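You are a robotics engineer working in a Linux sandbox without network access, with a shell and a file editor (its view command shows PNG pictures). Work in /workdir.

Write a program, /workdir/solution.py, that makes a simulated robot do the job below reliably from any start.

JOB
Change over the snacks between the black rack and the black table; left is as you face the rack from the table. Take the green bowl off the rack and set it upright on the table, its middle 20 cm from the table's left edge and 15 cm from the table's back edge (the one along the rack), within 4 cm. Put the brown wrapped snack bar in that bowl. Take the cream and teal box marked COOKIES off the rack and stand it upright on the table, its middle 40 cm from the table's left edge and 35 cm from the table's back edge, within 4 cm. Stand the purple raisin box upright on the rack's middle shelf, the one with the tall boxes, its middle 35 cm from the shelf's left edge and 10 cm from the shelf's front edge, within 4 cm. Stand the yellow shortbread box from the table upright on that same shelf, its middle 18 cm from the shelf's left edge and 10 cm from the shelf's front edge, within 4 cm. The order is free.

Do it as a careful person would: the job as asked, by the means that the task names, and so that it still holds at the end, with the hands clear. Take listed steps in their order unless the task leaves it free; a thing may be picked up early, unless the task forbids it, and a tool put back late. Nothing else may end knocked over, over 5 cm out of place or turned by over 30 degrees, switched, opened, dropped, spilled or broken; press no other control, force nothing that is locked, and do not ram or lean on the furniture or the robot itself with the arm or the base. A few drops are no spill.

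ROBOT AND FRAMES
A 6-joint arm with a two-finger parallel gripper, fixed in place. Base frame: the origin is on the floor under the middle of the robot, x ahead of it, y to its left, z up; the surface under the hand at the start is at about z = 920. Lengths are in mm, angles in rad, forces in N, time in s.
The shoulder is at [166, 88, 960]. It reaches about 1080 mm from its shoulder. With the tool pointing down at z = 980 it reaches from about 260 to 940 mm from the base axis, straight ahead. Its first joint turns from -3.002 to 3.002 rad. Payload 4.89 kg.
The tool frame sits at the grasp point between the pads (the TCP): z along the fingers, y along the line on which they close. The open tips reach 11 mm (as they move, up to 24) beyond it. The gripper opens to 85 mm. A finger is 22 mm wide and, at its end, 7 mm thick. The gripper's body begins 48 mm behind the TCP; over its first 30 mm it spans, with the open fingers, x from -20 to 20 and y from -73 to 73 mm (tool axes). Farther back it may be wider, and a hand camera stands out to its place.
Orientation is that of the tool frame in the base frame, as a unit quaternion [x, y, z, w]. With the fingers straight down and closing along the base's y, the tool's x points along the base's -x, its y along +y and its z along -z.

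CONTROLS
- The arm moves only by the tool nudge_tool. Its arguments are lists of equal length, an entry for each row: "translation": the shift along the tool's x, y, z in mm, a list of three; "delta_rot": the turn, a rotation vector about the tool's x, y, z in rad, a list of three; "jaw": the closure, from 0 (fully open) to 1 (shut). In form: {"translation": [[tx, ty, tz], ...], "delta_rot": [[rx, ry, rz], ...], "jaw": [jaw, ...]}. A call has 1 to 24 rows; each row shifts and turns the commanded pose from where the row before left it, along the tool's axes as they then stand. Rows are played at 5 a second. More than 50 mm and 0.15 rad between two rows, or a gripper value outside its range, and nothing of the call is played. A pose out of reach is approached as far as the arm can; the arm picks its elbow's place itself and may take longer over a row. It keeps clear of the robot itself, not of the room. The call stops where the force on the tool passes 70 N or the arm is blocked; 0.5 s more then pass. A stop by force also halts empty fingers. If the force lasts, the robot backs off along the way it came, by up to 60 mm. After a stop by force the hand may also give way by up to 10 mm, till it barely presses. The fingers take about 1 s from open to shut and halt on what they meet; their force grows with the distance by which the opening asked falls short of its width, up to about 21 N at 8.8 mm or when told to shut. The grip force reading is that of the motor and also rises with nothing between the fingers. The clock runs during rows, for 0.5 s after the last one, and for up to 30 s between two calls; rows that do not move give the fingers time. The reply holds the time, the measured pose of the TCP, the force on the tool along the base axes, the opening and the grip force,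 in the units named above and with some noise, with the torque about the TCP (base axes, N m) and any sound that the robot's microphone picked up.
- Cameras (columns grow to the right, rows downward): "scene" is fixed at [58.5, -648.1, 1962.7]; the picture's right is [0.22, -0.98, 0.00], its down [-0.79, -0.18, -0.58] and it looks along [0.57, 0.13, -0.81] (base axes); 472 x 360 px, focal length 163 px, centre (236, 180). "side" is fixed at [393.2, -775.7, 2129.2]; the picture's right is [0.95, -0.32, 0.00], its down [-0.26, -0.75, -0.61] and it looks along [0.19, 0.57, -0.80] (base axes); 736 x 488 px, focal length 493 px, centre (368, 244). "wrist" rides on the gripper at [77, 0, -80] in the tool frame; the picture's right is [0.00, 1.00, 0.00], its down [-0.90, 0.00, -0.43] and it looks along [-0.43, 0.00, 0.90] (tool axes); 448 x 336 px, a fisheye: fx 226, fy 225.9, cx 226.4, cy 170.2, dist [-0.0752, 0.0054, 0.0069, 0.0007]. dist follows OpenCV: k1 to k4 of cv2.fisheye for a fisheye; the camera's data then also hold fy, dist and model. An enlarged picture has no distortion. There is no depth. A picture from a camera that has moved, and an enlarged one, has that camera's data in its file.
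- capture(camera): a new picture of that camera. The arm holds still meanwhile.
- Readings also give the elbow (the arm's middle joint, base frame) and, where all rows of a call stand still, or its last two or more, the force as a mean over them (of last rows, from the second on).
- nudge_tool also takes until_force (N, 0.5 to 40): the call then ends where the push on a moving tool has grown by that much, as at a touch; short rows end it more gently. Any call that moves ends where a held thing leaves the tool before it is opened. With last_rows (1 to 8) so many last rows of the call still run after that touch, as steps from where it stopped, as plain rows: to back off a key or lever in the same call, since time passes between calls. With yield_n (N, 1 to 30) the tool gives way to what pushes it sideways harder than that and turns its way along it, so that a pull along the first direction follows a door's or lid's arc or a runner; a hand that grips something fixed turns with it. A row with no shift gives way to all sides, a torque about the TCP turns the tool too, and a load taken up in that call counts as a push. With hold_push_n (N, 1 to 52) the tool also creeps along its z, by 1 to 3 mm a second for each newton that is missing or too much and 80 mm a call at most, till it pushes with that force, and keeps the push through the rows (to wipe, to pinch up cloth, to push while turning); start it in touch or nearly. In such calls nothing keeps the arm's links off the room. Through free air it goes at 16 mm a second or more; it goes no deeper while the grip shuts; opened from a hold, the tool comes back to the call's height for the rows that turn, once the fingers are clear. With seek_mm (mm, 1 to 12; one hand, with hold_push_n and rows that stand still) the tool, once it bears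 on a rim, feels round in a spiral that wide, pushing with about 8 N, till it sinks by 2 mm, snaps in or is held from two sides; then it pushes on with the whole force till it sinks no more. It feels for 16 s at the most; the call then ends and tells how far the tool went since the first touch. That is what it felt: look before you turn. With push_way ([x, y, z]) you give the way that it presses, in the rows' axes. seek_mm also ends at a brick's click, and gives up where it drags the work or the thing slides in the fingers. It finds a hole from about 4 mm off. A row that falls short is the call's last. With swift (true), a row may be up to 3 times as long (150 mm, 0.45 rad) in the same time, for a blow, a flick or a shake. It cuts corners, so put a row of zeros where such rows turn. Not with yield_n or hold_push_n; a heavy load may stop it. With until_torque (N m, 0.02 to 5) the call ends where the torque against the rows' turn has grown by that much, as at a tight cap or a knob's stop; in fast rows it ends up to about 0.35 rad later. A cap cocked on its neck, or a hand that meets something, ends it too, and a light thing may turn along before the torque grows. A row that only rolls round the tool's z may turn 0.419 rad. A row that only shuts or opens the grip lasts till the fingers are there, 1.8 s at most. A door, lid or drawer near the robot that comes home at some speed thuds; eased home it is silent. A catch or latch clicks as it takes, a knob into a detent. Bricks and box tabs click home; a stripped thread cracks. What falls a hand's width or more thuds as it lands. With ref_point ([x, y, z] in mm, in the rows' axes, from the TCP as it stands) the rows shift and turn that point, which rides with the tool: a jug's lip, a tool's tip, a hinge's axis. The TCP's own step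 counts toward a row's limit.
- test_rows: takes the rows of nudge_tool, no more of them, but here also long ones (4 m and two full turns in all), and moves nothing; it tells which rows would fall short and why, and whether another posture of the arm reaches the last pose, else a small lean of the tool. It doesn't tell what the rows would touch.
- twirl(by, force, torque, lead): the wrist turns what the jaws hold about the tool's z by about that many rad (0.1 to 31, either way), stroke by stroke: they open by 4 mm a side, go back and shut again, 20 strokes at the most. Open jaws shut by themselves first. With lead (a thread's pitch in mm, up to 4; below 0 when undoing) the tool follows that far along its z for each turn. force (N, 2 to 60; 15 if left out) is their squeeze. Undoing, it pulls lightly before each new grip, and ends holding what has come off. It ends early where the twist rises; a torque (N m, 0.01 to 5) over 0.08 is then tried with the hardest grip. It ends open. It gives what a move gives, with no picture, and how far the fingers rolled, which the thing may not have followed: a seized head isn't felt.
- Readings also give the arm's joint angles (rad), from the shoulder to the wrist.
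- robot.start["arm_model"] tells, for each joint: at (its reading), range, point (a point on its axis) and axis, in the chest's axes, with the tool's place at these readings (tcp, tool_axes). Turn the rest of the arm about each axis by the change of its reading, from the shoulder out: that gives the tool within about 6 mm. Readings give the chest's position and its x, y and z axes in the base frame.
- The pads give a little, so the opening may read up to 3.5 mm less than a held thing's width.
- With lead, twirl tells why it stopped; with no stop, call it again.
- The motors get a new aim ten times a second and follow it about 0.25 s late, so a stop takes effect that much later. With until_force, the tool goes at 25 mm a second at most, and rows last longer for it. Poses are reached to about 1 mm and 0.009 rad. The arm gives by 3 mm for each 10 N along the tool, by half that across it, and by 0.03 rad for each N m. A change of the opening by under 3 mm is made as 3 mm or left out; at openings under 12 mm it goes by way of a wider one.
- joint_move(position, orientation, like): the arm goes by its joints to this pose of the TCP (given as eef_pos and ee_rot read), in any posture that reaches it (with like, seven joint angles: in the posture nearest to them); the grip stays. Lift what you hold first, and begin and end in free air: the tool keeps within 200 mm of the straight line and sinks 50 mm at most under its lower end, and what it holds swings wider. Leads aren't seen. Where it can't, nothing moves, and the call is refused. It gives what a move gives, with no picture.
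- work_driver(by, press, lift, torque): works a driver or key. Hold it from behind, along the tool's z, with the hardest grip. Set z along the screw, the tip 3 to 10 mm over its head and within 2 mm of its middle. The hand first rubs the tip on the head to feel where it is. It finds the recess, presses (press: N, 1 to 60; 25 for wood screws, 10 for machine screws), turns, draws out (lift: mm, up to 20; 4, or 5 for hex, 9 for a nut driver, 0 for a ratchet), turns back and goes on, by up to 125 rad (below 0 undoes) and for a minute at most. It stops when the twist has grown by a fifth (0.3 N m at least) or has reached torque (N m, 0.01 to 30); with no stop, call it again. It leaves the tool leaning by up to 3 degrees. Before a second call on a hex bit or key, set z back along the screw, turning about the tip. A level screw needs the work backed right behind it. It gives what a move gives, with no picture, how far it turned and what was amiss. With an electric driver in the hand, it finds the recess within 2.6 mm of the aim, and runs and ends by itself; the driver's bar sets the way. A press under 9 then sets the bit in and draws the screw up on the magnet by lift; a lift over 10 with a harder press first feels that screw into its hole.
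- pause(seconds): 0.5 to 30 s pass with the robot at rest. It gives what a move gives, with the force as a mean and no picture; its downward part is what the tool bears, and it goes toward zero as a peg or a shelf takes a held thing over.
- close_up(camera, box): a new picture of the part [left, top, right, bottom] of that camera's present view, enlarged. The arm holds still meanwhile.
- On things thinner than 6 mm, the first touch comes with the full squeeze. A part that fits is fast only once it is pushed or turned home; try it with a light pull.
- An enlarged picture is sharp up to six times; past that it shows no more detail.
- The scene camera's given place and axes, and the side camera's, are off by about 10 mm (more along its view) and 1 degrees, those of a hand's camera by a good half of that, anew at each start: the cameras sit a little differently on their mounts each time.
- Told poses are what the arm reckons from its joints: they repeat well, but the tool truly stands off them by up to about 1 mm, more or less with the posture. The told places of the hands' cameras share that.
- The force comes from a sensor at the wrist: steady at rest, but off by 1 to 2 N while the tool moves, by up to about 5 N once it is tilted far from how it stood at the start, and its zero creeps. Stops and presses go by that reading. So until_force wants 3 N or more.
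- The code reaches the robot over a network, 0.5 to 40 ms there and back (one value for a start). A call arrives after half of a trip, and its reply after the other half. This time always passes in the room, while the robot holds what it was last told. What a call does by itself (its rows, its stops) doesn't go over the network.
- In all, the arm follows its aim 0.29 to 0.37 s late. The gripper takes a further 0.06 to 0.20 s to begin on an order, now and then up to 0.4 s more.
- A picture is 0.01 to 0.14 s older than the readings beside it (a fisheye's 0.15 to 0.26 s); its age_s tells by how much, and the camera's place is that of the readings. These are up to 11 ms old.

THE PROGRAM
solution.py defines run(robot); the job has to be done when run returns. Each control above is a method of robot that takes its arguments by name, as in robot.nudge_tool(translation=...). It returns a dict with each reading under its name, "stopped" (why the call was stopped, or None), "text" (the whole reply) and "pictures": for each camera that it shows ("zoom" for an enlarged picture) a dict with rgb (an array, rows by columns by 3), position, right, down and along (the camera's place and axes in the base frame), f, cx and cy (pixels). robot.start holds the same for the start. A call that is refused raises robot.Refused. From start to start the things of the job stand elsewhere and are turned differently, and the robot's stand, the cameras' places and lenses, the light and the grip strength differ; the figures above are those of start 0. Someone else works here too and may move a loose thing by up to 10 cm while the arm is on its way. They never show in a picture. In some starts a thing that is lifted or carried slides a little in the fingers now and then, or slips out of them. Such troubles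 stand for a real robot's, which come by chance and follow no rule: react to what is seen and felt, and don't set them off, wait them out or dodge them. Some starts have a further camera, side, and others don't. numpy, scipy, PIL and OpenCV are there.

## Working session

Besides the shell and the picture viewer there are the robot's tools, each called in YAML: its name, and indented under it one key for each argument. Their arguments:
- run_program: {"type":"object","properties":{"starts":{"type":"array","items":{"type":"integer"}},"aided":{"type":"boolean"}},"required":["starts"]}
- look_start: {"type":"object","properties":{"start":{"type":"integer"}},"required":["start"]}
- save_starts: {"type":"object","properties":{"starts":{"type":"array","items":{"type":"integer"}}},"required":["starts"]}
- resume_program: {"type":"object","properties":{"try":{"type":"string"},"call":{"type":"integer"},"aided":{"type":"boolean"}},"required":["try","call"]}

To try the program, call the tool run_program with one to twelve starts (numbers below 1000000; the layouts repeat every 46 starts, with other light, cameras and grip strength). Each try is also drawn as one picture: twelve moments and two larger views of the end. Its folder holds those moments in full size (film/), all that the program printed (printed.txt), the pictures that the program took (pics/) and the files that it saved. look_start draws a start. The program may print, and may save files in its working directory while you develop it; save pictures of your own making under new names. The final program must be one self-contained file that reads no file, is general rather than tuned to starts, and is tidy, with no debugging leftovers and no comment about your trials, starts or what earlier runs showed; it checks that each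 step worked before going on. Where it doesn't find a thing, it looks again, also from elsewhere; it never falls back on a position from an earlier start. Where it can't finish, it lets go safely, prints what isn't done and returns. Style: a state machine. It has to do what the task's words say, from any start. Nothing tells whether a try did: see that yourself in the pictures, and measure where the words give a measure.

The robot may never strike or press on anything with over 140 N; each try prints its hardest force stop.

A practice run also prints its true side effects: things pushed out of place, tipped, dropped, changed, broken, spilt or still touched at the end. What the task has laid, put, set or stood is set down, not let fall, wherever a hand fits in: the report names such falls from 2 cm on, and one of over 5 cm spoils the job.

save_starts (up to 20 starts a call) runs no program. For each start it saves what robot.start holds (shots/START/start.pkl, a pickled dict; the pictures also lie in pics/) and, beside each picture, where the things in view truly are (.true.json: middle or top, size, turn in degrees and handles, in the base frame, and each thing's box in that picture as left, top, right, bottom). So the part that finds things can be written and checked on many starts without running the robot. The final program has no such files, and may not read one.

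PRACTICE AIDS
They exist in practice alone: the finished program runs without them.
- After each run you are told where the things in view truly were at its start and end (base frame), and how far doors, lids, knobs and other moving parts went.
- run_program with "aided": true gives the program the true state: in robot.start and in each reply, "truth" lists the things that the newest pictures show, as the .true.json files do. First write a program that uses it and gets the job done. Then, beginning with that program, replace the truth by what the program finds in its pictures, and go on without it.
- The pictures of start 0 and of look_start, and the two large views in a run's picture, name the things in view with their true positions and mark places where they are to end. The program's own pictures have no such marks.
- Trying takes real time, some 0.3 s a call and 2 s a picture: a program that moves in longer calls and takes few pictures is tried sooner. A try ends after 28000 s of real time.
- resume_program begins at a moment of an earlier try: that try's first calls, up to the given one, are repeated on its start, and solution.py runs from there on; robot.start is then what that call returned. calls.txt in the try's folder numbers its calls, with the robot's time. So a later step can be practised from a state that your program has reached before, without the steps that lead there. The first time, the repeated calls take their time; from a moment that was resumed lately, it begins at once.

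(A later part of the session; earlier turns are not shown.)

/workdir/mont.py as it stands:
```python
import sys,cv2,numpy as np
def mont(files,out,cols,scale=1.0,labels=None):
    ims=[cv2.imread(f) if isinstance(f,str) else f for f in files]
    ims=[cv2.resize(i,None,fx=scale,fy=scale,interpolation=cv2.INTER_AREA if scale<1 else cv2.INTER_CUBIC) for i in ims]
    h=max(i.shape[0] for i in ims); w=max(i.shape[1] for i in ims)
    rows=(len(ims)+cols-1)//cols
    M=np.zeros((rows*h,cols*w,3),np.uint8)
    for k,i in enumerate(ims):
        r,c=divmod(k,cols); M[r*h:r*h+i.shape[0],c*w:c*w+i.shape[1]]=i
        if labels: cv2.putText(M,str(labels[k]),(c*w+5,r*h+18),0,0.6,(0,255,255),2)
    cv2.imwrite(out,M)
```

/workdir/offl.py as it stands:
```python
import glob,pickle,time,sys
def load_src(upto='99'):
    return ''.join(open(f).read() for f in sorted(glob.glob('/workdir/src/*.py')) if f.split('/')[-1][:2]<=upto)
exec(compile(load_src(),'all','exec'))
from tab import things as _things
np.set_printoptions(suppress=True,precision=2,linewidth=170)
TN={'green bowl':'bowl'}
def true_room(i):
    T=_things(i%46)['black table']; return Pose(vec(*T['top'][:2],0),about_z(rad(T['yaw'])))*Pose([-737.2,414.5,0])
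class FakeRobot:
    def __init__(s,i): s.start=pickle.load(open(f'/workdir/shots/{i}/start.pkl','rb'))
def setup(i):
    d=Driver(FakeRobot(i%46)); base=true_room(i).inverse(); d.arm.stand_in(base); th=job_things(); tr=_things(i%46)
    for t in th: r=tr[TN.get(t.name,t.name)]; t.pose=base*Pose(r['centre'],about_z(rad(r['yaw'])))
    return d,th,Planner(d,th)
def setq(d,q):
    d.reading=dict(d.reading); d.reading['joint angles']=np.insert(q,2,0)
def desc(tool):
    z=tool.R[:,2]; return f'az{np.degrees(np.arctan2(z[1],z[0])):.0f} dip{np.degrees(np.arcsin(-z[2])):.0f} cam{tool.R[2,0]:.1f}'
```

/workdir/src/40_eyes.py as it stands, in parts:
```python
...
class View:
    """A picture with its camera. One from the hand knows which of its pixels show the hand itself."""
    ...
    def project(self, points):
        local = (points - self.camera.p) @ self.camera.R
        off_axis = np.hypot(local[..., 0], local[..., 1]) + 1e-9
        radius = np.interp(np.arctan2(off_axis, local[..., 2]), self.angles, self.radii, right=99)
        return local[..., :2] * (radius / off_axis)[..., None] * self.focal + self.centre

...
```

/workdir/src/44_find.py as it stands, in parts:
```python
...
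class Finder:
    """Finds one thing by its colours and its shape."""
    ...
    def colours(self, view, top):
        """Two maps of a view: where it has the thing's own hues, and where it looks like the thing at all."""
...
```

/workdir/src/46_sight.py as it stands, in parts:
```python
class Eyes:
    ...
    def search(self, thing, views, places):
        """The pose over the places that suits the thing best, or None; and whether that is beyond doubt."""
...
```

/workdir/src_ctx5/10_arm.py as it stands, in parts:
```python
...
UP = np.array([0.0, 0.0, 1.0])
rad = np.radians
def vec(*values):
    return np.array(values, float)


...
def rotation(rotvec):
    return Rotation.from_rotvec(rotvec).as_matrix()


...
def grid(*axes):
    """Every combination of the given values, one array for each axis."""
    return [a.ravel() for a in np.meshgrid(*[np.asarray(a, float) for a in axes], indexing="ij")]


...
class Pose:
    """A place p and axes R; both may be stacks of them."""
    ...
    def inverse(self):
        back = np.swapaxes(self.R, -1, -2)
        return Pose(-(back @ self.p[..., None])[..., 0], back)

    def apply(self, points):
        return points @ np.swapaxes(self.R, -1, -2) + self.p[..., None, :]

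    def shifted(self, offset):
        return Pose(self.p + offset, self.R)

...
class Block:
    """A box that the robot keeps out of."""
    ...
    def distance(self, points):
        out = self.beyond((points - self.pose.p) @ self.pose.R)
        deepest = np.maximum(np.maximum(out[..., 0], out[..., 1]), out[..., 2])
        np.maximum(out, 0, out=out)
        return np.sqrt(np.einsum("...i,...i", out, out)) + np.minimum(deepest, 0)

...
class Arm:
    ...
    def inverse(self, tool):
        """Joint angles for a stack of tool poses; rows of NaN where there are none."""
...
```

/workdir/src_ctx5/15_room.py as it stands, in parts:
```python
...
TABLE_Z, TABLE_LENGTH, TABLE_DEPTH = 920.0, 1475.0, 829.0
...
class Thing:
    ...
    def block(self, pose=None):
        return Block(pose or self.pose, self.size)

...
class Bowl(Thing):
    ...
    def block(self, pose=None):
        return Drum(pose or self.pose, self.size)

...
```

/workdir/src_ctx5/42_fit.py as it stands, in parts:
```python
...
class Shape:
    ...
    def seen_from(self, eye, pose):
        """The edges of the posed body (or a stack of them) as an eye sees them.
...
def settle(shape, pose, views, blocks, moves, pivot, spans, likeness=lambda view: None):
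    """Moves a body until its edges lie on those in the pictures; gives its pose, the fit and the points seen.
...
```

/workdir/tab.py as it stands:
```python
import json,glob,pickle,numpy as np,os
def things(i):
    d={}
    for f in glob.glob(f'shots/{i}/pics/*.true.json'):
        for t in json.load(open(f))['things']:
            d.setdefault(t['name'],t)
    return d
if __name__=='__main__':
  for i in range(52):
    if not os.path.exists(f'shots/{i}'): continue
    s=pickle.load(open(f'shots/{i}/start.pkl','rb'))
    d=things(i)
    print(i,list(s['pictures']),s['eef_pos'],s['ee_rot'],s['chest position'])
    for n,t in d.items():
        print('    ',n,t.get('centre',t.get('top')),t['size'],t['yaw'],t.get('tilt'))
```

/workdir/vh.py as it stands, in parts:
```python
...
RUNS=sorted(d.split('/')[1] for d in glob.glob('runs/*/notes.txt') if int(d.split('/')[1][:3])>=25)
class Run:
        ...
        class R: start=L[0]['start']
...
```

```bash
cd /workdir && for d in runs/0[2-5]*_start*; do grep -h "held thing left" $d/printed.txt 2>/dev/null | sed "s/stopped in row.*commande//" | sed "s#^#$(basename $d) #" | cut -c1-140; done; cat runs/051_start1023/printed.txt | cut -c1-200 | head -30; cat vh.py
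```

```text
025_start3   PLAY carry stopped in row 17: the held thing left the tool; the command [ 276.7 -160.4 1040.4] aim [ 266.  -155.8 1008.9]
026_start110   PLAY lift  [ 544.2 -297.6 1028. ] aim [ 544.1 -297.7 1028.8]
026_start110   PLAY lift  [ 265.4 -374.2 1081.9] aim [ 265.2 -374.6 1082.5]
026_start119   PLAY carry stopped in row 14: the held thing left the tool; the command [ 431.8  116.1 1341.1] aim [ 422.3  114.6 1340. ]
026_start128   PLAY take  [ 512.2   84.4 1309.1] aim [ 512.7   84.8 1308.7]
026_start128   PLAY carry stopped in row 11: the held thing left the tool; the command [ 432.1   84.6 1331.4] aim [ 275.    66.4 1319.6]
026_start129   PLAY take  [ 434.7  193.5 1370.8] aim [ 434.9  193.5 1370.7]
026_start129   PLAY carry  [ 409.4 -126.8 1168.5] aim [ 212.7   -8.1 1367.2]
032_start146   PLAY carry stopped in row 18: the held thing left the tool; the command [ 398.7 -297.7 1063.8] aim [ 400. -287. 1056.] 
032_start175   PLAY take  [ 427.9  199.4 1338.9] aim [ 427.6  199.5 1339.8] 
043_start167   PLAY carry stopped in row 20: the held thing left the tool; the command [ 426.6 -392.3 1063. ] aim [ 421.5 -409.2 1046. ] 
044_start105   PLAY carry stopped in row 15: the held thing left the tool; the command [ 345.7 -158.2 1325.1] aim [ 345.2 -158.8 1325. ] 
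044_start111   PLAY carry  [ 389.2 -119.7 1031.9] aim [ 195.2 -147.6 1031.9] 
044_start114   PLAY carry stopped in row 23: the held thing left the tool; the command [ 260.7 -120.6 1015.7] aim [ 260.  -122.  1015.9] 
044_start114   PLAY lift  [ 338.7 -157.9  986.4] aim [ 338.5 -157.6 1001.3] 
044_start139   PLAY take  [ 506.3  157.1 1309.5] aim [ 506.2  156.9 1310.1] 
044_start94   PLAY carry stopped in row 23: the held thing left the tool; the command [ 363.9 -595.6 1032.4] aim [ 360. -600. 1027.] 
051_start1023   PLAY carry stopped in row 24: the held thing left the tool; the command [ 280.3   73.7 1400.6] aim [ 278.5   75.8 1401. ] 
051_start148   PLAY carry stopped in row 11: the held thing left the tool; the command [ 284.1 -256.5 1288.6] aim [ 320.7 -199.6 1410.7] 
052_start105   PLAY carry stopped in row 14: the held thing left the tool; the command [ 312.  -174.1 1016. ] aim [ 264.  -132.9 1015.9] 
052_start111   PLAY carry  [ 299.8 -498.1 1138.6] aim [ 283.8 -200.6 1308.1] 
  PLAY carry None [ 399.4 -412.6 1074.7] aim [ 400. -413. 1056.] ([-1.27, 0.57, 1.14, 1.09, 0.72, -2.33], "9]\nopening: 35.2\ngrasp_force: 13.5\njoint angles: [-1.269, 0.574, 0.0, 1.136, 1.094, 0.724,
carry: the arm fell short
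  PLAY lift None [ 355.5 -417.6 1108.5] aim [ 354.4 -412.2 1126.7] ([-1.31, 0.48, 1.19, 0.96, 0.73, -2.43], "6, -0.03, -0.32]\nopening: 34.3\ngrasp_force: 12.2\njoint angles: [-1.312, 0.483, 0.0, 1.18
  PLAY carry None [ 388.  -414.1 1075.3] aim [ 389.1 -412.  1056. ] ([-1.3, 0.46, 1.34, 1.31, 0.65, -2.16], "07]\nopening: 35.2\ngrasp_force: 13.4\njoint angles: [-1.299, 0.459, 0.0, 1.342, 1.309, 0.6
carry: the arm fell short
  PLAY lift None [ 389.2 -413.9 1108.1] aim [ 388.  -414.1 1127.3] ([-1.31, 0.45, 1.29, 1.21, 0.62, -2.19], "8, -0.02, -0.36]\nopening: 34.0\ngrasp_force: 10.6\njoint angles: [-1.307, 0.447, 0.0, 1.28
  PLAY carry None [ 377.8 -411.5 1074.8] aim [ 378.5 -409.2 1056. ] ([-1.32, 0.34, 1.57, 1.64, 0.58, -1.91], "]\nopening: 35.2\ngrasp_force: 12.5\njoint angles: [-1.321, 0.339, 0.0, 1.574, 1.642, 0.58
carry: the arm fell short
  PLAY lift None [ 332.9 -411.2 1108.3] aim [ 332.8 -411.2 1126.8] ([-1.37, 0.23, 1.62, 1.46, 0.57, -2.02], "0.27, 0.03, -0.29]\nopening: 34.0\ngrasp_force: 10.2\njoint angles: [-1.37, 0.227, 0.0, 1.6
  PLAY carry None [ 420.9 -414.3 1068.5] aim [ 421.5 -409.2 1056. ] ([-1.2, 0.9, 0.56, 0.62, 0.92, -2.63], "ing: 34.9\ngrasp_force: 13.0\njoint angles: [-1.203, 0.897, 0.0, 0.555, 0.62, 0.915, -2.634]
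carry: the arm fell short
  PLAY lift None [ 421.7 -412.1 1108. ] aim [ 420.9 -414.3 1120.5] ([-1.2, 0.97, 0.32, 0.41, 0.9, -2.67], ".27, 0.0, -0.26]\nopening: 35.2\ngrasp_force: 13.1\njoint angles: [-1.204, 0.972, 0.0, 0.323,
  PLAY carry None [ 410.5 -420.1 1074.3] aim [ 410.9 -412.  1056. ] ([-1.24, 0.73, 0.86, 0.84, 0.82, -2.51], "3]\nopening: 35.2\ngrasp_force: 14.7\njoint angles: [-1.244, 0.726, 0.0, 0.86, 0.843, 0.82
carry: the arm fell short
  PLAY lift None [ 365. -414. 1109.] aim [ 365.5 -419.3 1126.3] ([-1.27, 0.62, 0.96, 0.76, 0.82, -2.58], ".26, 0.0, -0.28]\nopening: 34.0\ngrasp_force: 9.6\njoint angles: [-1.272, 0.616, 0.0, 0.965, 0
  TEXT carry ['heard: thud']
  PLAY carry stopped in row 24: the held thing left the tool; the command [ 280.3   73.7 1400.6] aim [ 278.5   75.8 1401. ] 
carry: the cookie box has left the fingers
  search 20 cookie box 2 merit 0.31 None None err None
  search 22 cookie box 2 merit 0.55 None None err None
  search 25 cookie box 3 merit 0.98 None None err None
  search 28 cookie box 3 merit 1.70 [ 418. -163.  982.] yaw 150 tilt 0 err [ -2.2 -38.8   0.1]
  search 30 cookie box 2 merit 1.44 [ 424. -168.  982.] yaw 151 tilt 0 err [  6.1 -40.2   0.9]
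  misses 30 green bowl [ 7.4 -4.7  0. ]
  search 32 green bowl 2 merit 1.68 [ 188. -151.  944.] yaw 120 tilt 0 err [11.4  0.2  0. ]
  follow 35 cookie box None err [  6.1 -40.2   0.9]
The cookie box is not where it was.
  search 37 cookie box 2 merit 1.52 [ 414. -163.  982.] yaw 147 tilt 0 err [ -5.9 -41.   -2.5]
  search 39 cookie box 2 merit 1.55 [ 418. -165.  982.] yaw 149 tilt 0 err [ -1.2 -40.6  -0.7]
  misses 39 green bowl [6.7 1.2 0. ]
"""vision harness on logged runs"""
from offl import *
import os,re
RUNS=sorted(d.split('/')[1] for d in glob.glob('runs/*/notes.txt') if int(d.split('/')[1][:3])>=25)
class Run:
    def __init__(s,name):
        s.name=name; s.L=L=pickle.load(open(f'runs/{name}/log.pkl','rb'))
        g=os.environ.get('GAIN')
        if g:
            lv=np.median(np.concatenate([l['pic']['rgb'][20:170,100:350].reshape(-1,3) for l in L[5:8]]),0); g=np.array(eval(g),float)/lv
            for p in [L[0]['start']['pictures']['wrist']]+[l['pic'] for l in L[1:]]: p['rgb']=np.clip(p['rgb']*g,0,255).astype(np.uint8)
        class R: start=L[0]['start']
        s.j=j=Job(R); s.E=E=j.eyes; p,R_,mount=L[0]['final']; base=Pose(p,R_)
        s.V=[E.first_views[0]]+[View(l['pic'],l['reading']['opening']) for l in L[1:]]
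        E.mount=mount; E.first_views=s.V[:16]; E.tuned_with=99; j.arm.stand_in(base)
        for v in s.V: v.camera=base*v.told*mount_error(mount)
        tones=np.concatenate([top_tones(v,TABLE_Z) for v in E.first_views]); E.cast=np.median(tones-tones[:,1:2],0)
        s.base=base; s.T={t.name:t for t in j.things}
        s.searches=[(int(m[1]),m[2],int(m[3])) for m in re.finditer(r'^\[\d+\]\s+search (\d+) (\w+ \w+) (\d+) merit',open(f'runs/{name}/notes.txt').read(),re.M)]
        s.aided=L[0]['base'] is not None
    def truth(s,i,name):
        t=s.L[i]['alltruth'].get(TN.get(name,name))
        if t is None: return None
        p=s.base*Pose(t['centre'],about_z(rad(t['yaw']))); th=s.T[name]
        return p
    def set(s,i):
        for n,t in s.T.items():
            p=s.L[i]['poses'][n]; t.pose=p and Pose(*p); t.doubt=0.
    def views(s,i,n): return s.V[:8] if n==8 else s.V[i-n+1:i+1]
def level(p,t): return abs(p.p[2]-t.size[2]/2-top_under(p.p))<4
```

```bash
cd /workdir && cat offl.py | head -30; cat > ih.py <<'E'
"""in-hand pose harness"""
from vh import *
import time,sys
def cases(rx='052'):
    for name in RUNS:
        if not re.search(rx,name): continue
        r=Run(name)
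        for i,l in enumerate(r.L):
            if i and l.get('hold') and l['thing'].endswith('box') and l['state'] in('lift','carry','set_down') and l['reading']['grasp_force']>3 and l['alltruth']:
                rd=l['reading']; tool=r.base*Pose(rd['eef_pos'],Rotation.from_quat(rd['ee_rot']).as_matrix())
                t=l['alltruth'][l['thing']]; c=r.base.apply(vec(*t['centre'])[None])[0]
                if abs(Pose(*l['hold']).R[1,1])<.9 or abs((tool.inverse().apply(c[None]))[0,1])>8: continue
                yield r,i,r.T[l['thing']],tool,Pose(*l['hold']),c,t.get('tilt',0)
if __name__=='__main__':
    for r,i,th,tool,hold,c,tilt in cases(sys.argv[1]):
        e=tool*hold; print(r.name,i,th.name,(c-e.p).round(),tilt,np.degrees(e.tilt).round())
E
python ih.py 052 | awk 'NR%3==0'
```

```text
import glob,pickle,time,sys
def load_src(upto='99'):
    return ''.join(open(f).read() for f in sorted(glob.glob('/workdir/src/*.py')) if f.split('/')[-1][:2]<=upto)
exec(compile(load_src(),'all','exec'))
from tab import things as _things
np.set_printoptions(suppress=True,precision=2,linewidth=170)
TN={'green bowl':'bowl'}
def true_room(i):
    T=_things(i%46)['black table']; return Pose(vec(*T['top'][:2],0),about_z(rad(T['yaw'])))*Pose([-737.2,414.5,0])
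class FakeRobot:
    def __init__(s,i): s.start=pickle.load(open(f'/workdir/shots/{i}/start.pkl','rb'))
def setup(i):
    d=Driver(FakeRobot(i%46)); base=true_room(i).inverse(); d.arm.stand_in(base); th=job_things(); tr=_things(i%46)
    for t in th: r=tr[TN.get(t.name,t.name)]; t.pose=base*Pose(r['centre'],about_z(rad(r['yaw'])))
    return d,th,Planner(d,th)
def setq(d,q):
    d.reading=dict(d.reading); d.reading['joint angles']=np.insert(q,2,0)
def desc(tool):
    z=tool.R[:,2]; return f'az{np.degrees(np.arctan2(z[1],z[0])):.0f} dip{np.degrees(np.arcsin(-z[2])):.0f} cam{tool.R[2,0]:.1f}'
052_start1023 21 cookie box [ 0. -2. -6.] 6 0.0
052_start1023 29 shortbread box [ 1. -2. -0.] 0 0.0
052_start1023 32 shortbread box [-1.  3. -0.] 0 0.0
052_start1023 40 raisin box [ 0. -2. -1.] 0 0.0
052_start1023 43 raisin box [-1. -2. -1.] 0 0.0
052_start105 30 cookie box [ -3. -11. -33.] 23 3.0
052_start105 33 cookie box [ -1.   4. -24.] 0 0.0
052_start105 43 raisin box [ 2.  1. -0.] 0 0.0
052_start105 61 shortbread box [ 2. -1. -0.] 0 0.0
052_start105 64 shortbread box [ 1. -2. -0.] 0 0.0
052_start105 70 shortbread box [ 2. -1. -4.] 8 3.0
052_start105 73 shortbread box [ 2.  1. -1.] 0 0.0
052_start111 21 cookie box [ 0. -4. -5.] 6 0.0
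052_start111 31 raisin box [ 1. -3. -1.] 0 0.0
052_start111 34 raisin box [ -2. -16. -53.] 0 0.0
052_start111 52 shortbread box [-1. -1. -0.] 0 0.0
052_start111 67 shortbread box [-0.  0.  0.] 131 49.0
052_start111 70 shortbread box [1. 1. 1.] 180 0.0
052_start148 32 cookie box [-1.  1.  0.] 0 0.0
052_start148 35 cookie box [-1.  0. -0.] 0 0.0
052_start148 43 shortbread box [  1.  -2. -54.] 0 0.0
052_start148 51 raisin box [ 1. -0. -1.] 0 0.0
052_start148 54 raisin box [ -0.   1. -14.] 8 0.0
```

```bash
cd /workdir && cat > ih2.py <<'E'
from ih import *
def in_hand(self, thing, tool, hold, view):
    finder = Finder(thing, self.cast)
    along, across, axis = tool.R[:, 2], tool.R[:, 0], tool.R[:, 1]
    moves = np.array([[*along, 0,0,0], [*across, 0,0,0], [0,0,0, *axis / 110]])
    pose = tool * hold
    sense = np.sign(np.cross(axis, pose.p - tool.p) @ -UP)
    out=[]
    for turn, drop in [(0,0)]+list(zip(*grid(rad([0, 22, 44, 66]), [10, 40]))):
        guess = Pose(tool.p - UP * drop, rotation(axis * turn * sense)) * pose.shifted(-tool.p)
        p, fit, count = settle(finder.fine, guess, [view], [], moves, tool.p, (24, 9, 3) if drop else (6,2))
        bite = thing.block(p).distance(tool.apply(vec(0,0,8)[None]))[0]
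        out.append((p,fit,count,bite))
    return out
if __name__=='__main__':
    for r,i,th,tool,hold,c,tilt in cases(sys.argv[1]):
        t0=time.time(); out=in_hand(r.E,th,tool,hold,r.V[i]); e=tool*hold
        ok=[o for o in out[1:] if o[3]<8 and o[2]>15]; b=max(ok or out,key=lambda o:o[1])
        print(r.name[9:],i,th.name[:5],'moved %3.0f tilt %3d'%(np.linalg.norm(c-e.p),tilt),'| own %.2f n%d err %.0f'%(out[0][1],out[0][2],np.linalg.norm(out[0][0].p-c)),'| best %.2f n%d bite %.0f err %.0f tilt %.0f'%(b[1],b[2],b[3],np.linalg.norm(b[0].p-c),np.degrees(b[0].tilt)),'%.1fs'%(time.time()-t0))
E
python ih2.py 052
```

```text
1023 19 cooki moved   1 tilt   0 | own 0.59 n25 err 8 | best 0.65 n35 bite -3 err 29 tilt 2 0.1s
1023 20 cooki moved   1 tilt   0 | own 0.85 n26 err 7 | best 0.89 n30 bite -13 err 15 tilt 1 0.1s
1023 21 cooki moved   6 tilt   6 | own 0.89 n26 err 7 | best 0.92 n29 bite -15 err 12 tilt 4 0.1s
1023 22 cooki moved   6 tilt   6 | own 0.87 n26 err 7 | best 0.92 n29 bite -15 err 11 tilt 4 0.1s
1023 23 cooki moved   2 tilt   0 | own 0.86 n24 err 12 | best 0.92 n30 bite -12 err 16 tilt 2 0.1s
1023 29 short moved   2 tilt   0 | own 0.84 n21 err 7 | best 0.91 n46 bite -22 err 8 tilt 3 0.1s
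1023 30 short moved   3 tilt   0 | own 0.65 n22 err 1 | best 0.85 n48 bite -21 err 9 tilt 4 0.1s
1023 31 short moved   2 tilt   0 | own 0.71 n22 err 2 | best 0.84 n47 bite -19 err 10 tilt 4 0.1s
1023 32 short moved   3 tilt   0 | own 0.85 n22 err 9 | best 0.89 n46 bite -21 err 7 tilt 4 0.1s
1023 33 short moved   2 tilt   0 | own 0.86 n22 err 9 | best 0.88 n47 bite -20 err 10 tilt 4 0.1s
1023 34 short moved   3 tilt   0 | own 0.86 n22 err 8 | best 0.90 n47 bite -20 err 9 tilt 4 0.1s
1023 40 raisi moved   2 tilt   0 | own 0.73 n24 err 9 | best 0.85 n26 bite -17 err 19 tilt 0 0.1s
1023 41 raisi moved   2 tilt   0 | own 0.73 n24 err 7 | best 0.87 n26 bite -16 err 20 tilt 0 0.1s
1023 42 raisi moved   2 tilt   1 | own 0.71 n22 err 2 | best 0.87 n22 bite -18 err 18 tilt 2 0.1s
1023 43 raisi moved   2 tilt   0 | own 0.77 n24 err 9 | best 0.80 n30 bite -9 err 26 tilt 7 0.1s
1023 44 raisi moved   2 tilt   0 | own 0.70 n22 err 2 | best 0.83 n26 bite -18 err 19 tilt 1 0.1s
105 29 cooki moved  30 tilt  16 | own 0.58 n68 err 34 | best 0.91 n59 bite -18 err 12 tilt 16 0.1s
105 30 cooki moved  35 tilt  23 | own 0.58 n67 err 44 | best 0.91 n58 bite -18 err 9 tilt 22 0.1s
105 31 cooki moved  35 tilt  15 | own 0.52 n66 err 44 | best 0.92 n50 bite -18 err 5 tilt 12 0.1s
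105 32 cooki moved  25 tilt   0 | own 0.47 n65 err 29 | best 0.84 n63 bite -17 err 13 tilt 4 0.1s
105 33 cooki moved  25 tilt   0 | own 0.47 n65 err 29 | best 0.83 n65 bite -15 err 15 tilt 1 0.1s
105 41 raisi moved   1 tilt   0 | own 0.91 n23 err 6 | best 0.91 n23 bite -18 err 5 tilt 0 0.1s
105 42 raisi moved   2 tilt   1 | own 0.82 n26 err 9 | best 0.88 n28 bite -18 err 13 tilt 5 0.1s
105 43 raisi moved   2 tilt   0 | own 0.90 n23 err 4 | best 0.89 n23 bite -18 err 5 tilt 1 0.1s
105 44 raisi moved   2 tilt   0 | own 0.90 n23 err 5 | best 0.90 n23 bite -18 err 4 tilt 1 0.1s
105 45 raisi moved   2 tilt   0 | own 0.91 n22 err 4 | best 0.91 n23 bite -18 err 4 tilt 1 0.1s
105 61 short moved   2 tilt   0 | own 0.66 n51 err 5 | best 0.70 n54 bite -16 err 12 tilt 4 0.1s
105 62 short moved   2 tilt   1 | own 0.71 n51 err 5 | best 0.70 n54 bite -17 err 11 tilt 5 0.1s
105 63 short moved   3 tilt   1 | own 0.61 n52 err 6 | best 0.64 n54 bite -17 err 12 tilt 4 0.1s
105 64 short moved   2 tilt   0 | own 0.66 n51 err 7 | best 0.67 n54 bite -17 err 11 tilt 4 0.1s
105 65 short moved   2 tilt   0 | own 0.67 n52 err 7 | best 0.67 n54 bite -16 err 12 tilt 3 0.1s
105 69 short moved   3 tilt   0 | own 0.68 n22 err 1 | best 0.83 n53 bite -14 err 13 tilt 1 0.1s
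105 70 short moved   5 tilt   8 | own 0.65 n22 err 1 | best 0.78 n20 bite -16 err 13 tilt 2 0.1s
105 71 short moved   4 tilt   5 | own 0.82 n51 err 4 | best 0.90 n22 bite -9 err 28 tilt 21 0.1s
105 72 short moved   5 tilt   5 | own 0.81 n52 err 6 | best 0.91 n52 bite -22 err 10 tilt 2 0.1s
105 73 short moved   3 tilt   0 | own 0.86 n52 err 5 | best 0.91 n24 bite -17 err 16 tilt 8 0.1s
111 19 cooki moved   2 tilt   0 | own 0.81 n30 err 8 | best 0.89 n31 bite -13 err 14 tilt 1 0.1s
111 20 cooki moved   2 tilt   0 | own 0.79 n29 err 16 | best 0.86 n37 bite -10 err 19 tilt 0 0.1s
111 21 cooki moved   6 tilt   6 | own 0.68 n26 err 8 | best 0.69 n38 bite 2 err 33 tilt 5 0.1s
111 22 cooki moved   6 tilt   5 | own 0.77 n26 err 10 | best 0.76 n33 bite -14 err 15 tilt 5 0.1s
111 23 cooki moved   3 tilt   0 | own 0.70 n26 err 9 | best 0.73 n35 bite -8 err 21 tilt 9 0.1s
111 31 raisi moved   3 tilt   0 | own 0.89 n24 err 6 | best 0.89 n26 bite -18 err 12 tilt 2 0.1s
111 32 raisi moved   6 tilt   2 | own 0.92 n26 err 7 | best 0.92 n25 bite -18 err 6 tilt 1 0.1s
111 33 raisi moved  56 tilt   0 | own 0.80 n21 err 57 | best 0.94 n23 bite 1 err 6 tilt 0 0.1s
111 34 raisi moved  56 tilt   0 | own 0.84 n23 err 51 | best 0.92 n24 bite -2 err 10 tilt 0 0.1s
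111 35 raisi moved  56 tilt   0 | own 0.84 n23 err 51 | best 0.93 n24 bite -2 err 10 tilt 0 0.1s
111 51 short moved   2 tilt   0 | own 0.81 n56 err 6 | best 0.81 n56 bite -22 err 6 tilt 0 0.1s
111 52 short moved   2 tilt   0 | own 0.69 n57 err 2 | best 0.69 n57 bite -22 err 4 tilt 1 0.1s
111 59 short moved   2 tilt   0 | own 0.73 n22 err 8 | best 0.85 n50 bite -19 err 11 tilt 4 0.1s
111 66 short moved   2 tilt  90 | own 0.79 n56 err 10 | best 0.78 n61 bite -12 err 17 tilt 90 0.1s
111 67 short moved   0 tilt 131 | own 0.81 n55 err 7 | best 0.65 n59 bite -18 err 16 tilt 48 0.1s
111 68 short moved   1 tilt 167 | own 0.80 n52 err 6 | best 0.85 n57 bite -12 err 10 tilt 10 0.1s
111 69 short moved   2 tilt 180 | own 0.85 n55 err 8 | best 0.89 n58 bite -10 err 12 tilt 4 0.1s
111 70 short moved   1 tilt 180 | own 0.86 n55 err 7 | best 0.89 n57 bite -11 err 11 tilt 4 0.1s
111 71 short moved   2 tilt 180 | own 0.86 n55 err 7 | best 0.89 n58 bite -10 err 12 tilt 4 0.1s
148 31 cooki moved   1 tilt   0 | own 0.81 n27 err 8 | best 0.86 n32 bite -14 err 13 tilt 2 0.1s
148 32 cooki moved   1 tilt   0 | own 0.80 n27 err 7 | best 0.82 n34 bite -13 err 14 tilt 2 0.1s
148 33 cooki moved   0 tilt   0 | own 0.86 n27 err 7 | best 0.89 n29 bite -17 err 10 tilt 2 0.1s
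148 34 cooki moved   1 tilt   0 | own 0.85 n27 err 8 | best 0.88 n30 bite -17 err 10 tilt 1 0.1s
148 35 cooki moved   1 tilt   0 | own 0.83 n27 err 7 | best 0.85 n30 bite -17 err 10 tilt 2 0.1s
148 41 short moved   1 tilt   0 | own 0.76 n54 err 6 | best 0.77 n54 bite -20 err 7 tilt 2 0.1s
148 42 short moved   1 tilt   1 | own 0.78 n54 err 5 | best 0.79 n55 bite -20 err 8 tilt 2 0.1s
148 43 short moved  54 tilt   0 | own 0.36 n53 err 52 | best 0.58 n55 bite -12 err 2 tilt 25 0.1s
148 44 short moved  48 tilt   0 | own 0.38 n55 err 46 | best 0.78 n63 bite 7 err 16 tilt 3 0.1s
148 45 short moved  48 tilt   0 | own 0.38 n53 err 43 | best 0.76 n61 bite 6 err 15 tilt 3 0.1s
148 51 raisi moved   1 tilt   0 | own 0.82 n28 err 7 | best 0.88 n28 bite -12 err 15 tilt 1 0.1s
148 52 raisi moved   1 tilt   1 | own 0.78 n29 err 7 | best 0.82 n25 bite -18 err 13 tilt 7 0.1s
148 53 raisi moved  14 tilt   8 | own 0.78 n29 err 13 | best 0.80 n33 bite -15 err 13 tilt 6 0.1s
148 54 raisi moved  14 tilt   8 | own 0.79 n29 err 13 | best 0.81 n29 bite 1 err 45 tilt 10 0.1s
148 55 raisi moved  14 tilt   7 | own 0.81 n27 err 13 | best 0.86 n30 bite -15 err 12 tilt 7 0.1s
148 56 raisi moved  14 tilt   7 | own 0.83 n27 err 13 | best 0.87 n30 bite -15 err 12 tilt 7 0.1s
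```

```bash
cd /workdir && cat > ih3.py <<'E'
from ih2 import *
from mont import mont
want={('1023',19),('1023',40),('1023',29),('111',31),('111',33),('148',43),('148',54),('105',30),('111',21)}
ims=[];labs=[]
for r,i,th,tool,hold,c,tilt in cases('052'):
    if (r.name[9:],i) not in want: continue
    v=r.V[i]; im=cv2.resize(v.rgb[...,::-1],None,fx=2,fy=2,interpolation=cv2.INTER_CUBIC); im[cv2.resize(v.free,None,fx=2,fy=2)<.5]//=2
    out=in_hand(r.E,th,tool,hold,v); ok=[o for o in out[1:] if o[3]<8 and o[2]>15]; b=max(ok or out,key=lambda o:o[1])
    f=Finder(th,r.E.cast)
    for p,col in ((tool*hold,(0,0,255)),(b[0],(0,255,0))):
        e=f.fine.seen_from(v.camera.p,p); 
        for u in v.project(e.points[e.seen]): cv2.circle(im,tuple((u*2+.5).astype(int)),2,col,-1)
    ims.append(im); labs.append(f'{r.name[9:]} {i}'); print(labs[-1],r.E.mount)
mont(ims,'v/a.png',3,0.58,labs)
E
python ih3.py
```

```text
1023 19 [ 4.06  5.41  5.49  1.04 -1.42  1.95]
1023 29 [ 4.06  5.41  5.49  1.04 -1.42  1.95]
1023 40 [ 4.06  5.41  5.49  1.04 -1.42  1.95]
105 30 [  2.6    2.92 -12.01  -0.69  -0.47   0.04]
111 21 [ 7.19  3.29  0.6   0.24  0.52 -0.66]
111 31 [ 7.19  3.29  0.6   0.24  0.52 -0.66]
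111 33 [ 7.19  3.29  0.6   0.24  0.52 -0.66]
148 43 [ 7.35  7.95 12.5  -0.08  0.55 -1.4 ]
148 54 [ 7.35  7.95 12.5  -0.08  0.55 -1.4 ]
```

View /workdir/v/a.png

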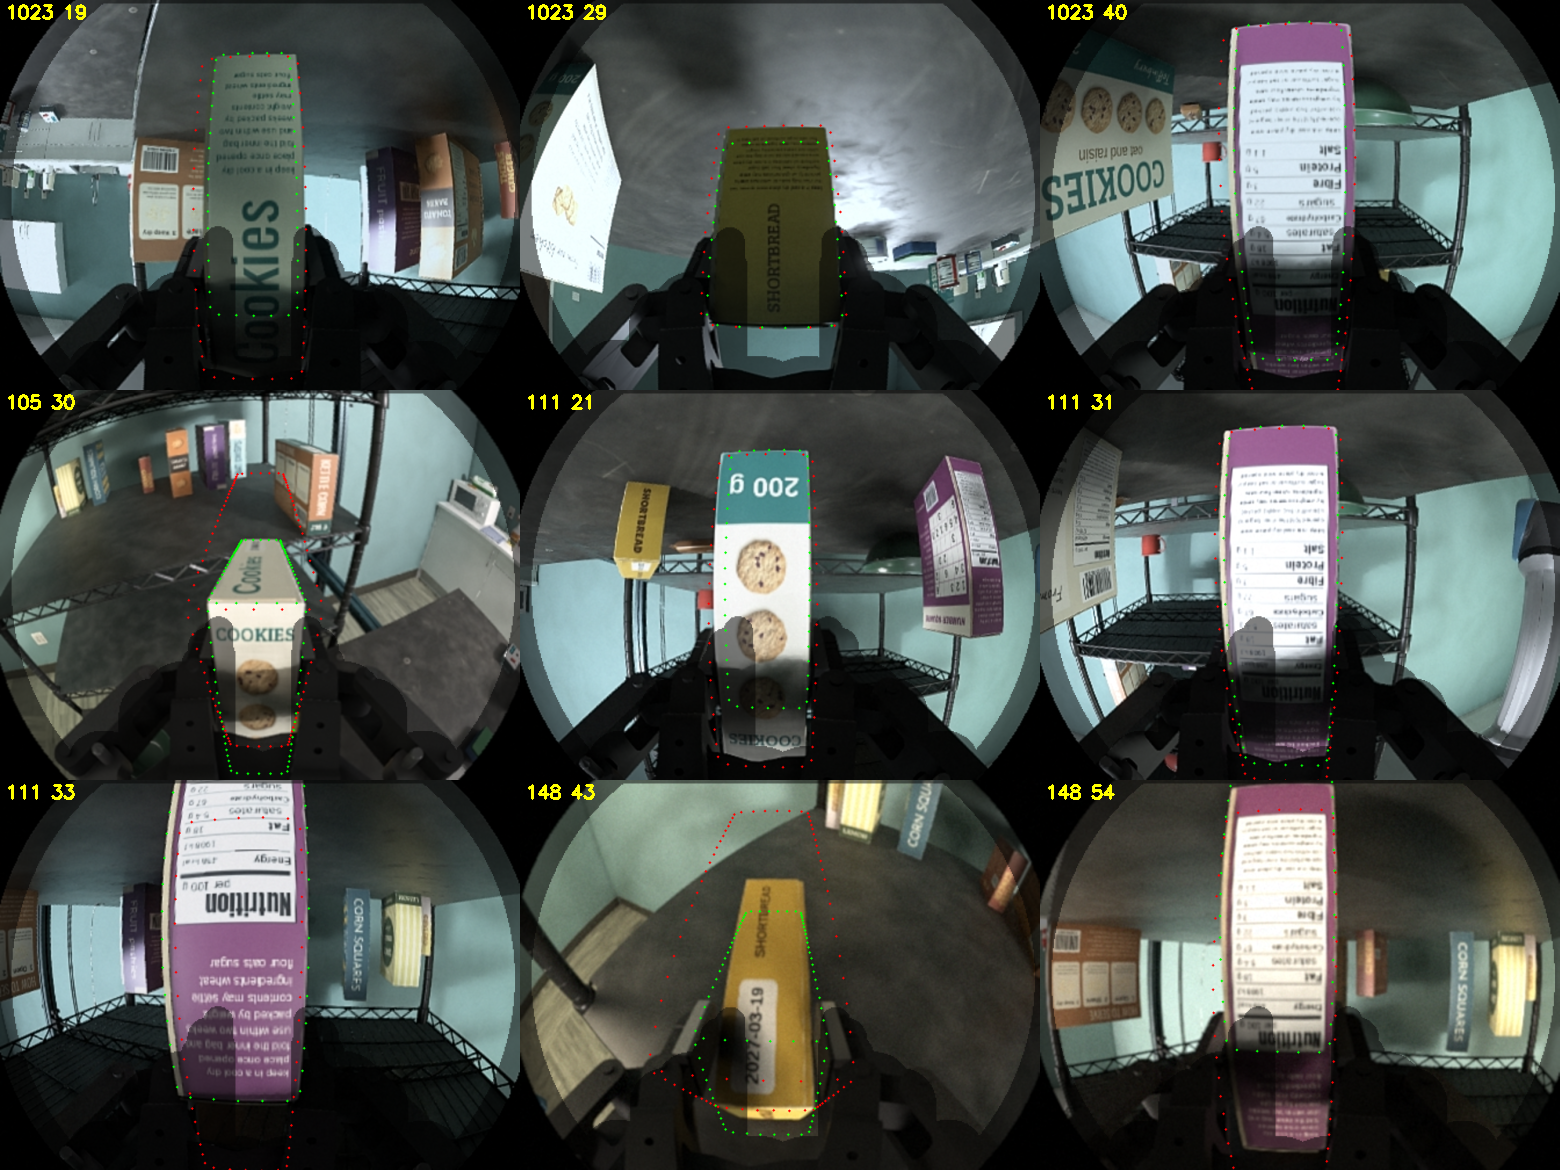

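```bash
cd /workdir && cat > ih2.py <<'E'
from ih import *
def in_hand(self, thing, tool, hold, view):
    finder = Finder(thing, self.cast)
    along, across, axis = tool.R[:, 2], tool.R[:, 0], tool.R[:, 1]
    moves = np.array([[*along, 0,0,0], [*across, 0,0,0], [0,0,0, *axis / 110]])
    side = np.array([[*axis,0,0,0],[0,0,0,*along/110],[0,0,0,*across/110]])
    pose = tool * hold
    palm=[Block(tool*Pose([0,0,-100]),[60,150,100])]
    sense = np.sign(np.cross(axis, pose.p - tool.p) @ -UP)
    out=[]
    like=lambda view: finder.colours(view,TABLE_Z)[...,1].copy()
    if not LIKE: like=lambda view: None
    for turn, drop in [(0,0)]+list(zip(*grid(rad([0, 22, 44, 66]), [5, 30, 55]))):
        p = Pose(tool.p - UP * drop, rotation(axis * turn * sense)) * pose.shifted(-tool.p)
        for m,spans in ((moves,(20,) if drop else (3,)),(side,(3,)),(moves,(10,4) if drop else (3,)),(side,(1.5,)),(moves,(3,))):
            p, fit, count = settle(finder.fine, p, [view], palm, m, tool.p, spans, like)
        bite = thing.block(p).distance(tool.apply(vec(0,0,8)[None]))[0]
        out.append((p,fit,count,bite))
    return out
LIKE=int(os.environ.get('LIKE',0))
def bare(r,i):
    v=View(r.L[i]['pic']); v.camera=r.V[i].camera; return v
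if __name__=='__main__':
    for r,i,th,tool,hold,c,tilt in cases(sys.argv[1]):
        t0=time.time(); out=in_hand(r.E,th,tool,hold,bare(r,i)); e=tool*hold
        ok=[o for o in out[1:] if o[3]<8 and o[2]>15]; b=max(ok or out,key=lambda o:o[1])
        print(r.name[9:],i,th.name[:5],'moved %3.0f tilt %3d'%(np.linalg.norm(c-e.p),tilt),'| own %.2f n%d err %.0f'%(out[0][1],out[0][2],np.linalg.norm(out[0][0].p-c)),'| best %.2f n%d bite %.0f err %.0f tilt %.0f'%(b[1],b[2],b[3],np.linalg.norm(b[0].p-c),np.degrees(b[0].tilt)),'%.1fs'%(time.time()-t0))
E
python ih2.py 052 > o1.txt; LIKE=1 python ih2.py 052 | cut -d'|' -f2- > o2.txt; paste o1.txt o2.txt | sed 's/ 0\..s//g; s/bite/b/g; s/tilt/t/g; s/err/e/g' | awk 'NR%2==0 || $5>10'
```

```text
1023 20 cooki moved   1 t   0 | own 0.83 n37 e 2 | best 0.91 n39 b -15 e 13 t 2	 own 1.26 n37 e 7 | best 1.36 n39 b -16 e 12 t 1
1023 22 cooki moved   6 t   6 | own 0.83 n37 e 5 | best 0.92 n39 b -14 e 12 t 6	 own 1.30 n37 e 7 | best 1.42 n39 b -15 e 11 t 4
1023 29 short moved   2 t   0 | own 0.71 n34 e 3 | best 0.86 n34 b -21 e 8 t 3	 own 0.93 n34 e 2 | best 1.15 n34 b -16 e 11 t 1
1023 31 short moved   2 t   0 | own 0.73 n34 e 3 | best 0.89 n82 b -20 e 10 t 4	 own 1.10 n34 e 2 | best 1.26 n34 b -18 e 11 t 3
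1023 33 short moved   2 t   0 | own 0.76 n34 e 3 | best 0.89 n22 b -19 e 27 t 0	 own 1.12 n34 e 3 | best 1.25 n34 b -15 e 16 t 7
1023 40 raisi moved   2 t   0 | own 0.90 n35 e 6 | best 0.85 n32 b 1 e 55 t 6	 own 1.29 n35 e 7 | best 1.29 n35 b -17 e 7 t 1
1023 42 raisi moved   2 t   1 | own 0.75 n33 e 1 | best 0.88 n37 b -15 e 16 t 1	 own 1.08 n33 e 2 | best 1.33 n35 b -16 e 10 t 5
1023 44 raisi moved   2 t   0 | own 0.73 n32 e 1 | best 0.88 n37 b -16 e 16 t 1	 own 1.02 n33 e 1 | best 1.30 n35 b -16 e 7 t 0
105 29 cooki moved  30 t  16 | own 0.62 n70 e 30 | best 0.93 n70 b -18 e 12 t 16	 own 0.64 n68 e 28 | best 1.43 n68 b -18 e 11 t 15
105 30 cooki moved  35 t  23 | own 0.56 n70 e 35 | best 0.92 n68 b -18 e 12 t 22	 own 0.66 n70 e 35 | best 1.32 n70 b -17 e 13 t 22
105 31 cooki moved  35 t  15 | own 0.46 n70 e 34 | best 0.93 n68 b -18 e 11 t 13	 own 0.56 n70 e 33 | best 1.48 n68 b -18 e 10 t 14
105 32 cooki moved  25 t   0 | own 0.51 n72 e 26 | best 0.91 n61 b -17 e 8 t 4	 own 0.68 n70 e 19 | best 1.46 n64 b -18 e 10 t 3
105 33 cooki moved  25 t   0 | own 0.49 n70 e 26 | best 0.92 n62 b -18 e 6 t 3	 own 0.51 n73 e 29 | best 1.47 n64 b -18 e 9 t 3
105 41 raisi moved   1 t   0 | own 0.90 n31 e 5 | best 0.90 n33 b -18 e 6 t 1	 own 1.49 n32 e 6 | best 1.50 n33 b -18 e 6 t 0
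105 43 raisi moved   2 t   0 | own 0.92 n31 e 5 | best 0.92 n33 b -18 e 5 t 1	 own 1.50 n33 e 6 | best 1.50 n33 b -18 e 5 t 1
105 45 raisi moved   2 t   0 | own 0.92 n31 e 5 | best 0.92 n33 b -18 e 6 t 1	 own 1.46 n33 e 6 | best 1.46 n33 b -18 e 6 t 1
105 62 short moved   2 t   1 | own 0.79 n58 e 5 | best 0.81 n60 b -20 e 5 t 2	 own 1.22 n58 e 5 | best 1.14 n65 b -18 e 9 t 4
105 64 short moved   2 t   0 | own 0.77 n54 e 5 | best 0.80 n55 b -22 e 5 t 1	 own 1.01 n58 e 3 | best 1.07 n64 b -18 e 10 t 4
105 69 short moved   3 t   0 | own 0.71 n36 e 3 | best 0.85 n82 b -19 e 8 t 1	 own 0.92 n28 e 2 | best 1.13 n26 b -14 e 16 t 2
105 71 short moved   4 t   5 | own 0.84 n28 e 9 | best 0.90 n34 b -17 e 13 t 6	 own 1.08 n28 e 4 | best 1.18 n34 b -13 e 18 t 7
105 73 short moved   3 t   0 | own 0.87 n31 e 8 | best 0.90 n34 b -19 e 13 t 5	 own 1.07 n68 e 4 | best 1.18 n82 b -19 e 10 t 1
111 20 cooki moved   2 t   0 | own 0.70 n35 e 3 | best 0.85 n41 b -13 e 19 t 1	 own 0.90 n35 e 7 | best 1.10 n39 b -15 e 15 t 5
111 22 cooki moved   6 t   5 | own 0.84 n37 e 9 | best 0.94 n39 b -11 e 17 t 8	 own 1.25 n37 e 10 | best 1.39 n39 b -13 e 16 t 4
111 31 raisi moved   3 t   0 | own 0.91 n34 e 8 | best 0.91 n35 b -17 e 9 t 0	 own 1.32 n35 e 9 | best 1.30 n35 b -18 e 10 t 3
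111 33 raisi moved  56 t   0 | own 0.81 n31 e 55 | best 0.95 n31 b 1 e 6 t 0	 own 1.28 n31 e 50 | best 1.44 n32 b -2 e 10 t 0
111 34 raisi moved  56 t   0 | own 0.86 n31 e 51 | best 0.94 n23 b -17 e 75 t 0	 own 1.25 n31 e 51 | best 1.44 n32 b -2 e 11 t 1
111 35 raisi moved  56 t   0 | own 0.86 n31 e 51 | best 0.94 n32 b -2 e 10 t 0	 own 1.25 n31 e 51 | best 1.43 n32 b -2 e 11 t 1
111 52 short moved   2 t   0 | own 0.68 n64 e 2 | best 0.82 n70 b -21 e 5 t 0	 own 0.90 n64 e 2 | best 1.19 n68 b -21 e 5 t 0
111 66 short moved   2 t  90 | own 0.65 n46 e 2 | best 0.81 n48 b -10 e 12 t 87	 own 1.28 n48 e 10 | best 1.31 n48 b -9 e 13 t 86
111 68 short moved   1 t 167 | own 0.91 n48 e 9 | best 0.89 n60 b -13 e 10 t 12	 own 1.51 n48 e 9 | best 1.40 n58 b -14 e 9 t 11
111 70 short moved   1 t 180 | own 0.87 n48 e 9 | best 0.91 n58 b -12 e 10 t 4	 own 1.21 n48 e 10 | best 1.21 n64 b -13 e 9 t 3
148 31 cooki moved   1 t   0 | own 0.81 n37 e 7 | best 0.89 n39 b -15 e 13 t 1	 own 0.83 n37 e 7 | best 0.98 n39 b -16 e 11 t 1
148 33 cooki moved   0 t   0 | own 0.84 n37 e 8 | best 0.91 n39 b -16 e 11 t 0	 own 1.27 n37 e 8 | best 1.35 n39 b -15 e 12 t 1
148 35 cooki moved   1 t   0 | own 0.86 n37 e 13 | best 0.92 n39 b -15 e 12 t 0	 own 1.27 n37 e 8 | best 1.35 n39 b -16 e 11 t 2
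148 42 short moved   1 t   1 | own 0.88 n82 e 6 | best 0.88 n82 b -22 e 5 t 2	 own 1.29 n82 e 5 | best 1.31 n82 b -22 e 5 t 1
148 43 short moved  54 t   0 | own 0.48 n82 e 55 | best 0.73 n82 b 2 e 13 t 8	 own 0.50 n82 e 59 | best 1.09 n82 b 3 e 3 t 6
148 44 short moved  48 t   0 | own 0.47 n82 e 46 | best 0.81 n82 b 8 e 6 t 1	 own 0.51 n82 e 48 | best 1.24 n82 b 8 e 6 t 3
148 45 short moved  48 t   0 | own 0.47 n82 e 49 | best 0.81 n82 b 8 e 5 t 1	 own 0.52 n82 e 49 | best 1.23 n82 b 8 e 7 t 3
148 51 raisi moved   1 t   0 | own 0.80 n37 e 5 | best 0.86 n33 b -17 e 13 t 2	 own 1.14 n37 e 8 | best 1.18 n39 b -13 e 15 t 1
148 53 raisi moved  14 t   8 | own 0.85 n35 e 14 | best 0.91 n33 b 1 e 44 t 7	 own 1.09 n37 e 13 | best 1.34 n40 b -11 e 11 t 11
148 54 raisi moved  14 t   8 | own 0.84 n36 e 13 | best 0.91 n31 b 2 e 45 t 9	 own 1.11 n35 e 13 | best 1.29 n41 b -14 e 8 t 9
148 55 raisi moved  14 t   7 | own 0.82 n35 e 15 | best 0.91 n33 b 1 e 44 t 6	 own 1.02 n35 e 14 | best 1.32 n43 b -11 e 10 t 11
148 56 raisi moved  14 t   7 | own 0.80 n35 e 14 | best 0.92 n33 b 1 e 45 t 6	 own 1.05 n35 e 13 | best 1.32 n43 b -11 e 11 t 11
```

```bash
cd /workdir && cat > ih4.py <<'E'
from ih2 import *
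import ih2; ih2.LIKE=1
C=list(cases('052'))
for thin in (0,2,3.5):
    E={}
    for r,i,th,tool,hold,c,tilt in C[::2]:
        size=th.size.copy(); th.size=size-[0,thin,0]
        out=in_hand(r.E,th,tool,hold,bare(r,i)); th.size=size
        ok=[o for o in out[1:] if o[3]<12 and o[2]>15]; b=max(ok or out,key=lambda o:o[1])
        E.setdefault((th.name,r.name[9:]),[]).append([*((b[0].p-c)@tool.R),np.degrees(b[0].tilt)-(tilt if tilt<45 else np.degrees(b[0].tilt)),b[1]])
    print(thin)
    for k,e in sorted(E.items()): print('  ',k,np.median(e,0).round(1),np.abs(np.array(e)).max(0).round(1))
E
python ih4.py
```

```text
0
   ('cookie box', '1023') [-0.1  0.4 11.9  0.7  1.4] [ 1.9  3.7 13.   9.5  1.5]
   ('cookie box', '105') [-4.3 -0.8  8.8 -0.9  1.5] [5.1 2.4 9.2 2.9 1.5]
   ('cookie box', '111') [-0.4 -0.  13.7  0.1  1.4] [ 0.9  2.2 15.4  1.6  1.4]
   ('cookie box', '148') [ 1.6  1.  11.2  1.3  1.3] [ 2.5  1.4 12.1  1.6  1.3]
   ('raisin box', '1023') [1.1 2.  5.8 1.5 1.3] [1.5 2.8 7.3 2.  1.3]
   ('raisin box', '105') [1.  2.  5.7 0.2 1.5] [1.3 2.  6.  0.4 1.5]
   ('raisin box', '111') [-2.8  1.8  8.5  0.1  1.4] [6.3 2.5 8.8 0.7 1.4]
   ('raisin box', '148') [ 2.  -0.7 10.7  1.9  1.3] [ 2.8  1.5 10.9  3.8  1.3]
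   ('shortbread box', '1023') [-2.2  1.1 10.6  3.8  1.2] [ 8.7  2.1 16.5  4.5  1.3]
   ('shortbread box', '105') [0.2 0.9 9.2 2.3 1.2] [ 2.7  3.  18.   5.5  1.3]
   ('shortbread box', '111') [-3.8  0.2  8.6  0.   1.2] [7.7 2.7 9.5 3.2 1.4]
   ('shortbread box', '148') [-3.8  0.1  4.2  2.9  1.2] [4.6 0.8 4.7 5.6 1.3]
2
   ('cookie box', '1023') [-0.5  0.7  6.9  2.3  1.4] [ 6.5  2.2 10.5  8.1  1.4]
   ('cookie box', '105') [-1.6 -1.9  3.3 -0.   1.5] [2.8 2.  4.3 2.1 1.5]
   ('cookie box', '111') [-1.2  1.2  7.5  0.3  1.4] [1.8 2.9 7.9 1.5 1.4]
   ('cookie box', '148') [ 0.3 -1.1  6.4  1.2  1.3] [1.3 1.1 7.3 1.6 1.4]
   ('raisin box', '1023') [0.8 2.4 4.1 0.6 1.2] [1.9 3.3 6.4 1.  1.3]
   ('raisin box', '105') [0.1 1.7 0.4 0.9 1.5] [0.5 2.2 0.9 1.  1.5]
   ('raisin box', '111') [0.7 1.7 3.6 0.8 1.4] [1.1 2.4 4.1 1.3 1.4]
   ('raisin box', '148') [9.  1.9 6.7 0.6 1.3] [9.3 2.7 8.8 4.1 1.3]
   ('shortbread box', '1023') [1.1 1.7 6.1 3.4 1.3] [2.6 3.4 8.1 6.1 1.4]
   ('shortbread box', '105') [0.5 1.3 5.3 1.5 1.2] [2.9 2.7 7.8 4.2 1.3]
   ('shortbread box', '111') [-1.7 -0.4  5.6  0.   1.3] [2.3 4.5 6.  0.9 1.4]
   ('shortbread box', '148') [-0.   0.4  1.4  1.8  1.3] [1.5 1.2 2.2 2.1 1.4]
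3.5
   ('cookie box', '1023') [-0.4  1.9  2.2  0.7  1.5] [1.4 3.4 8.6 4.1 1.5]
   ('cookie box', '105') [-0.3 -0.3  0.8 -0.   1.5] [1.6 2.  1.2 1.1 1.5]
   ('cookie box', '111') [-1.5  2.1  3.9  0.6  1.4] [1.7 3.3 4.6 1.7 1.5]
   ('cookie box', '148') [-0.1 -0.8  2.9  1.1  1.3] [1.1 0.8 3.6 1.2 1.4]
   ('raisin box', '1023') [30.8  1.4  9.8  5.7  1.2] [59.4  1.8 14.9  6.2  1.2]
   ('raisin box', '105') [-0.1  2.6 -4.1  0.1  1.5] [0.5 3.8 4.2 0.6 1.5]
   ('raisin box', '111') [1.9 1.3 2.5 1.8 1.4] [3.2 2.5 3.2 3.1 1.4]
   ('raisin box', '148') [-0.1  0.8  0.5  1.2  1.2] [19.3  2.3  3.5  2.9  1.3]
   ('shortbread box', '1023') [1.7 0.5 5.7 4.1 1.4] [2.6 1.6 6.2 4.7 1.4]
   ('shortbread box', '105') [0.6 1.3 3.4 0.9 1.2] [1.  2.1 5.8 2.6 1.4]
   ('shortbread box', '111') [-1.7 -0.2  0.3  0.   1.3] [2.  3.6 4.3 1.8 1.4]
   ('shortbread box', '148') [ 0.9 -0.   0.6  0.7  1.4] [1.8 0.9 0.8 0.8 1.4]
```

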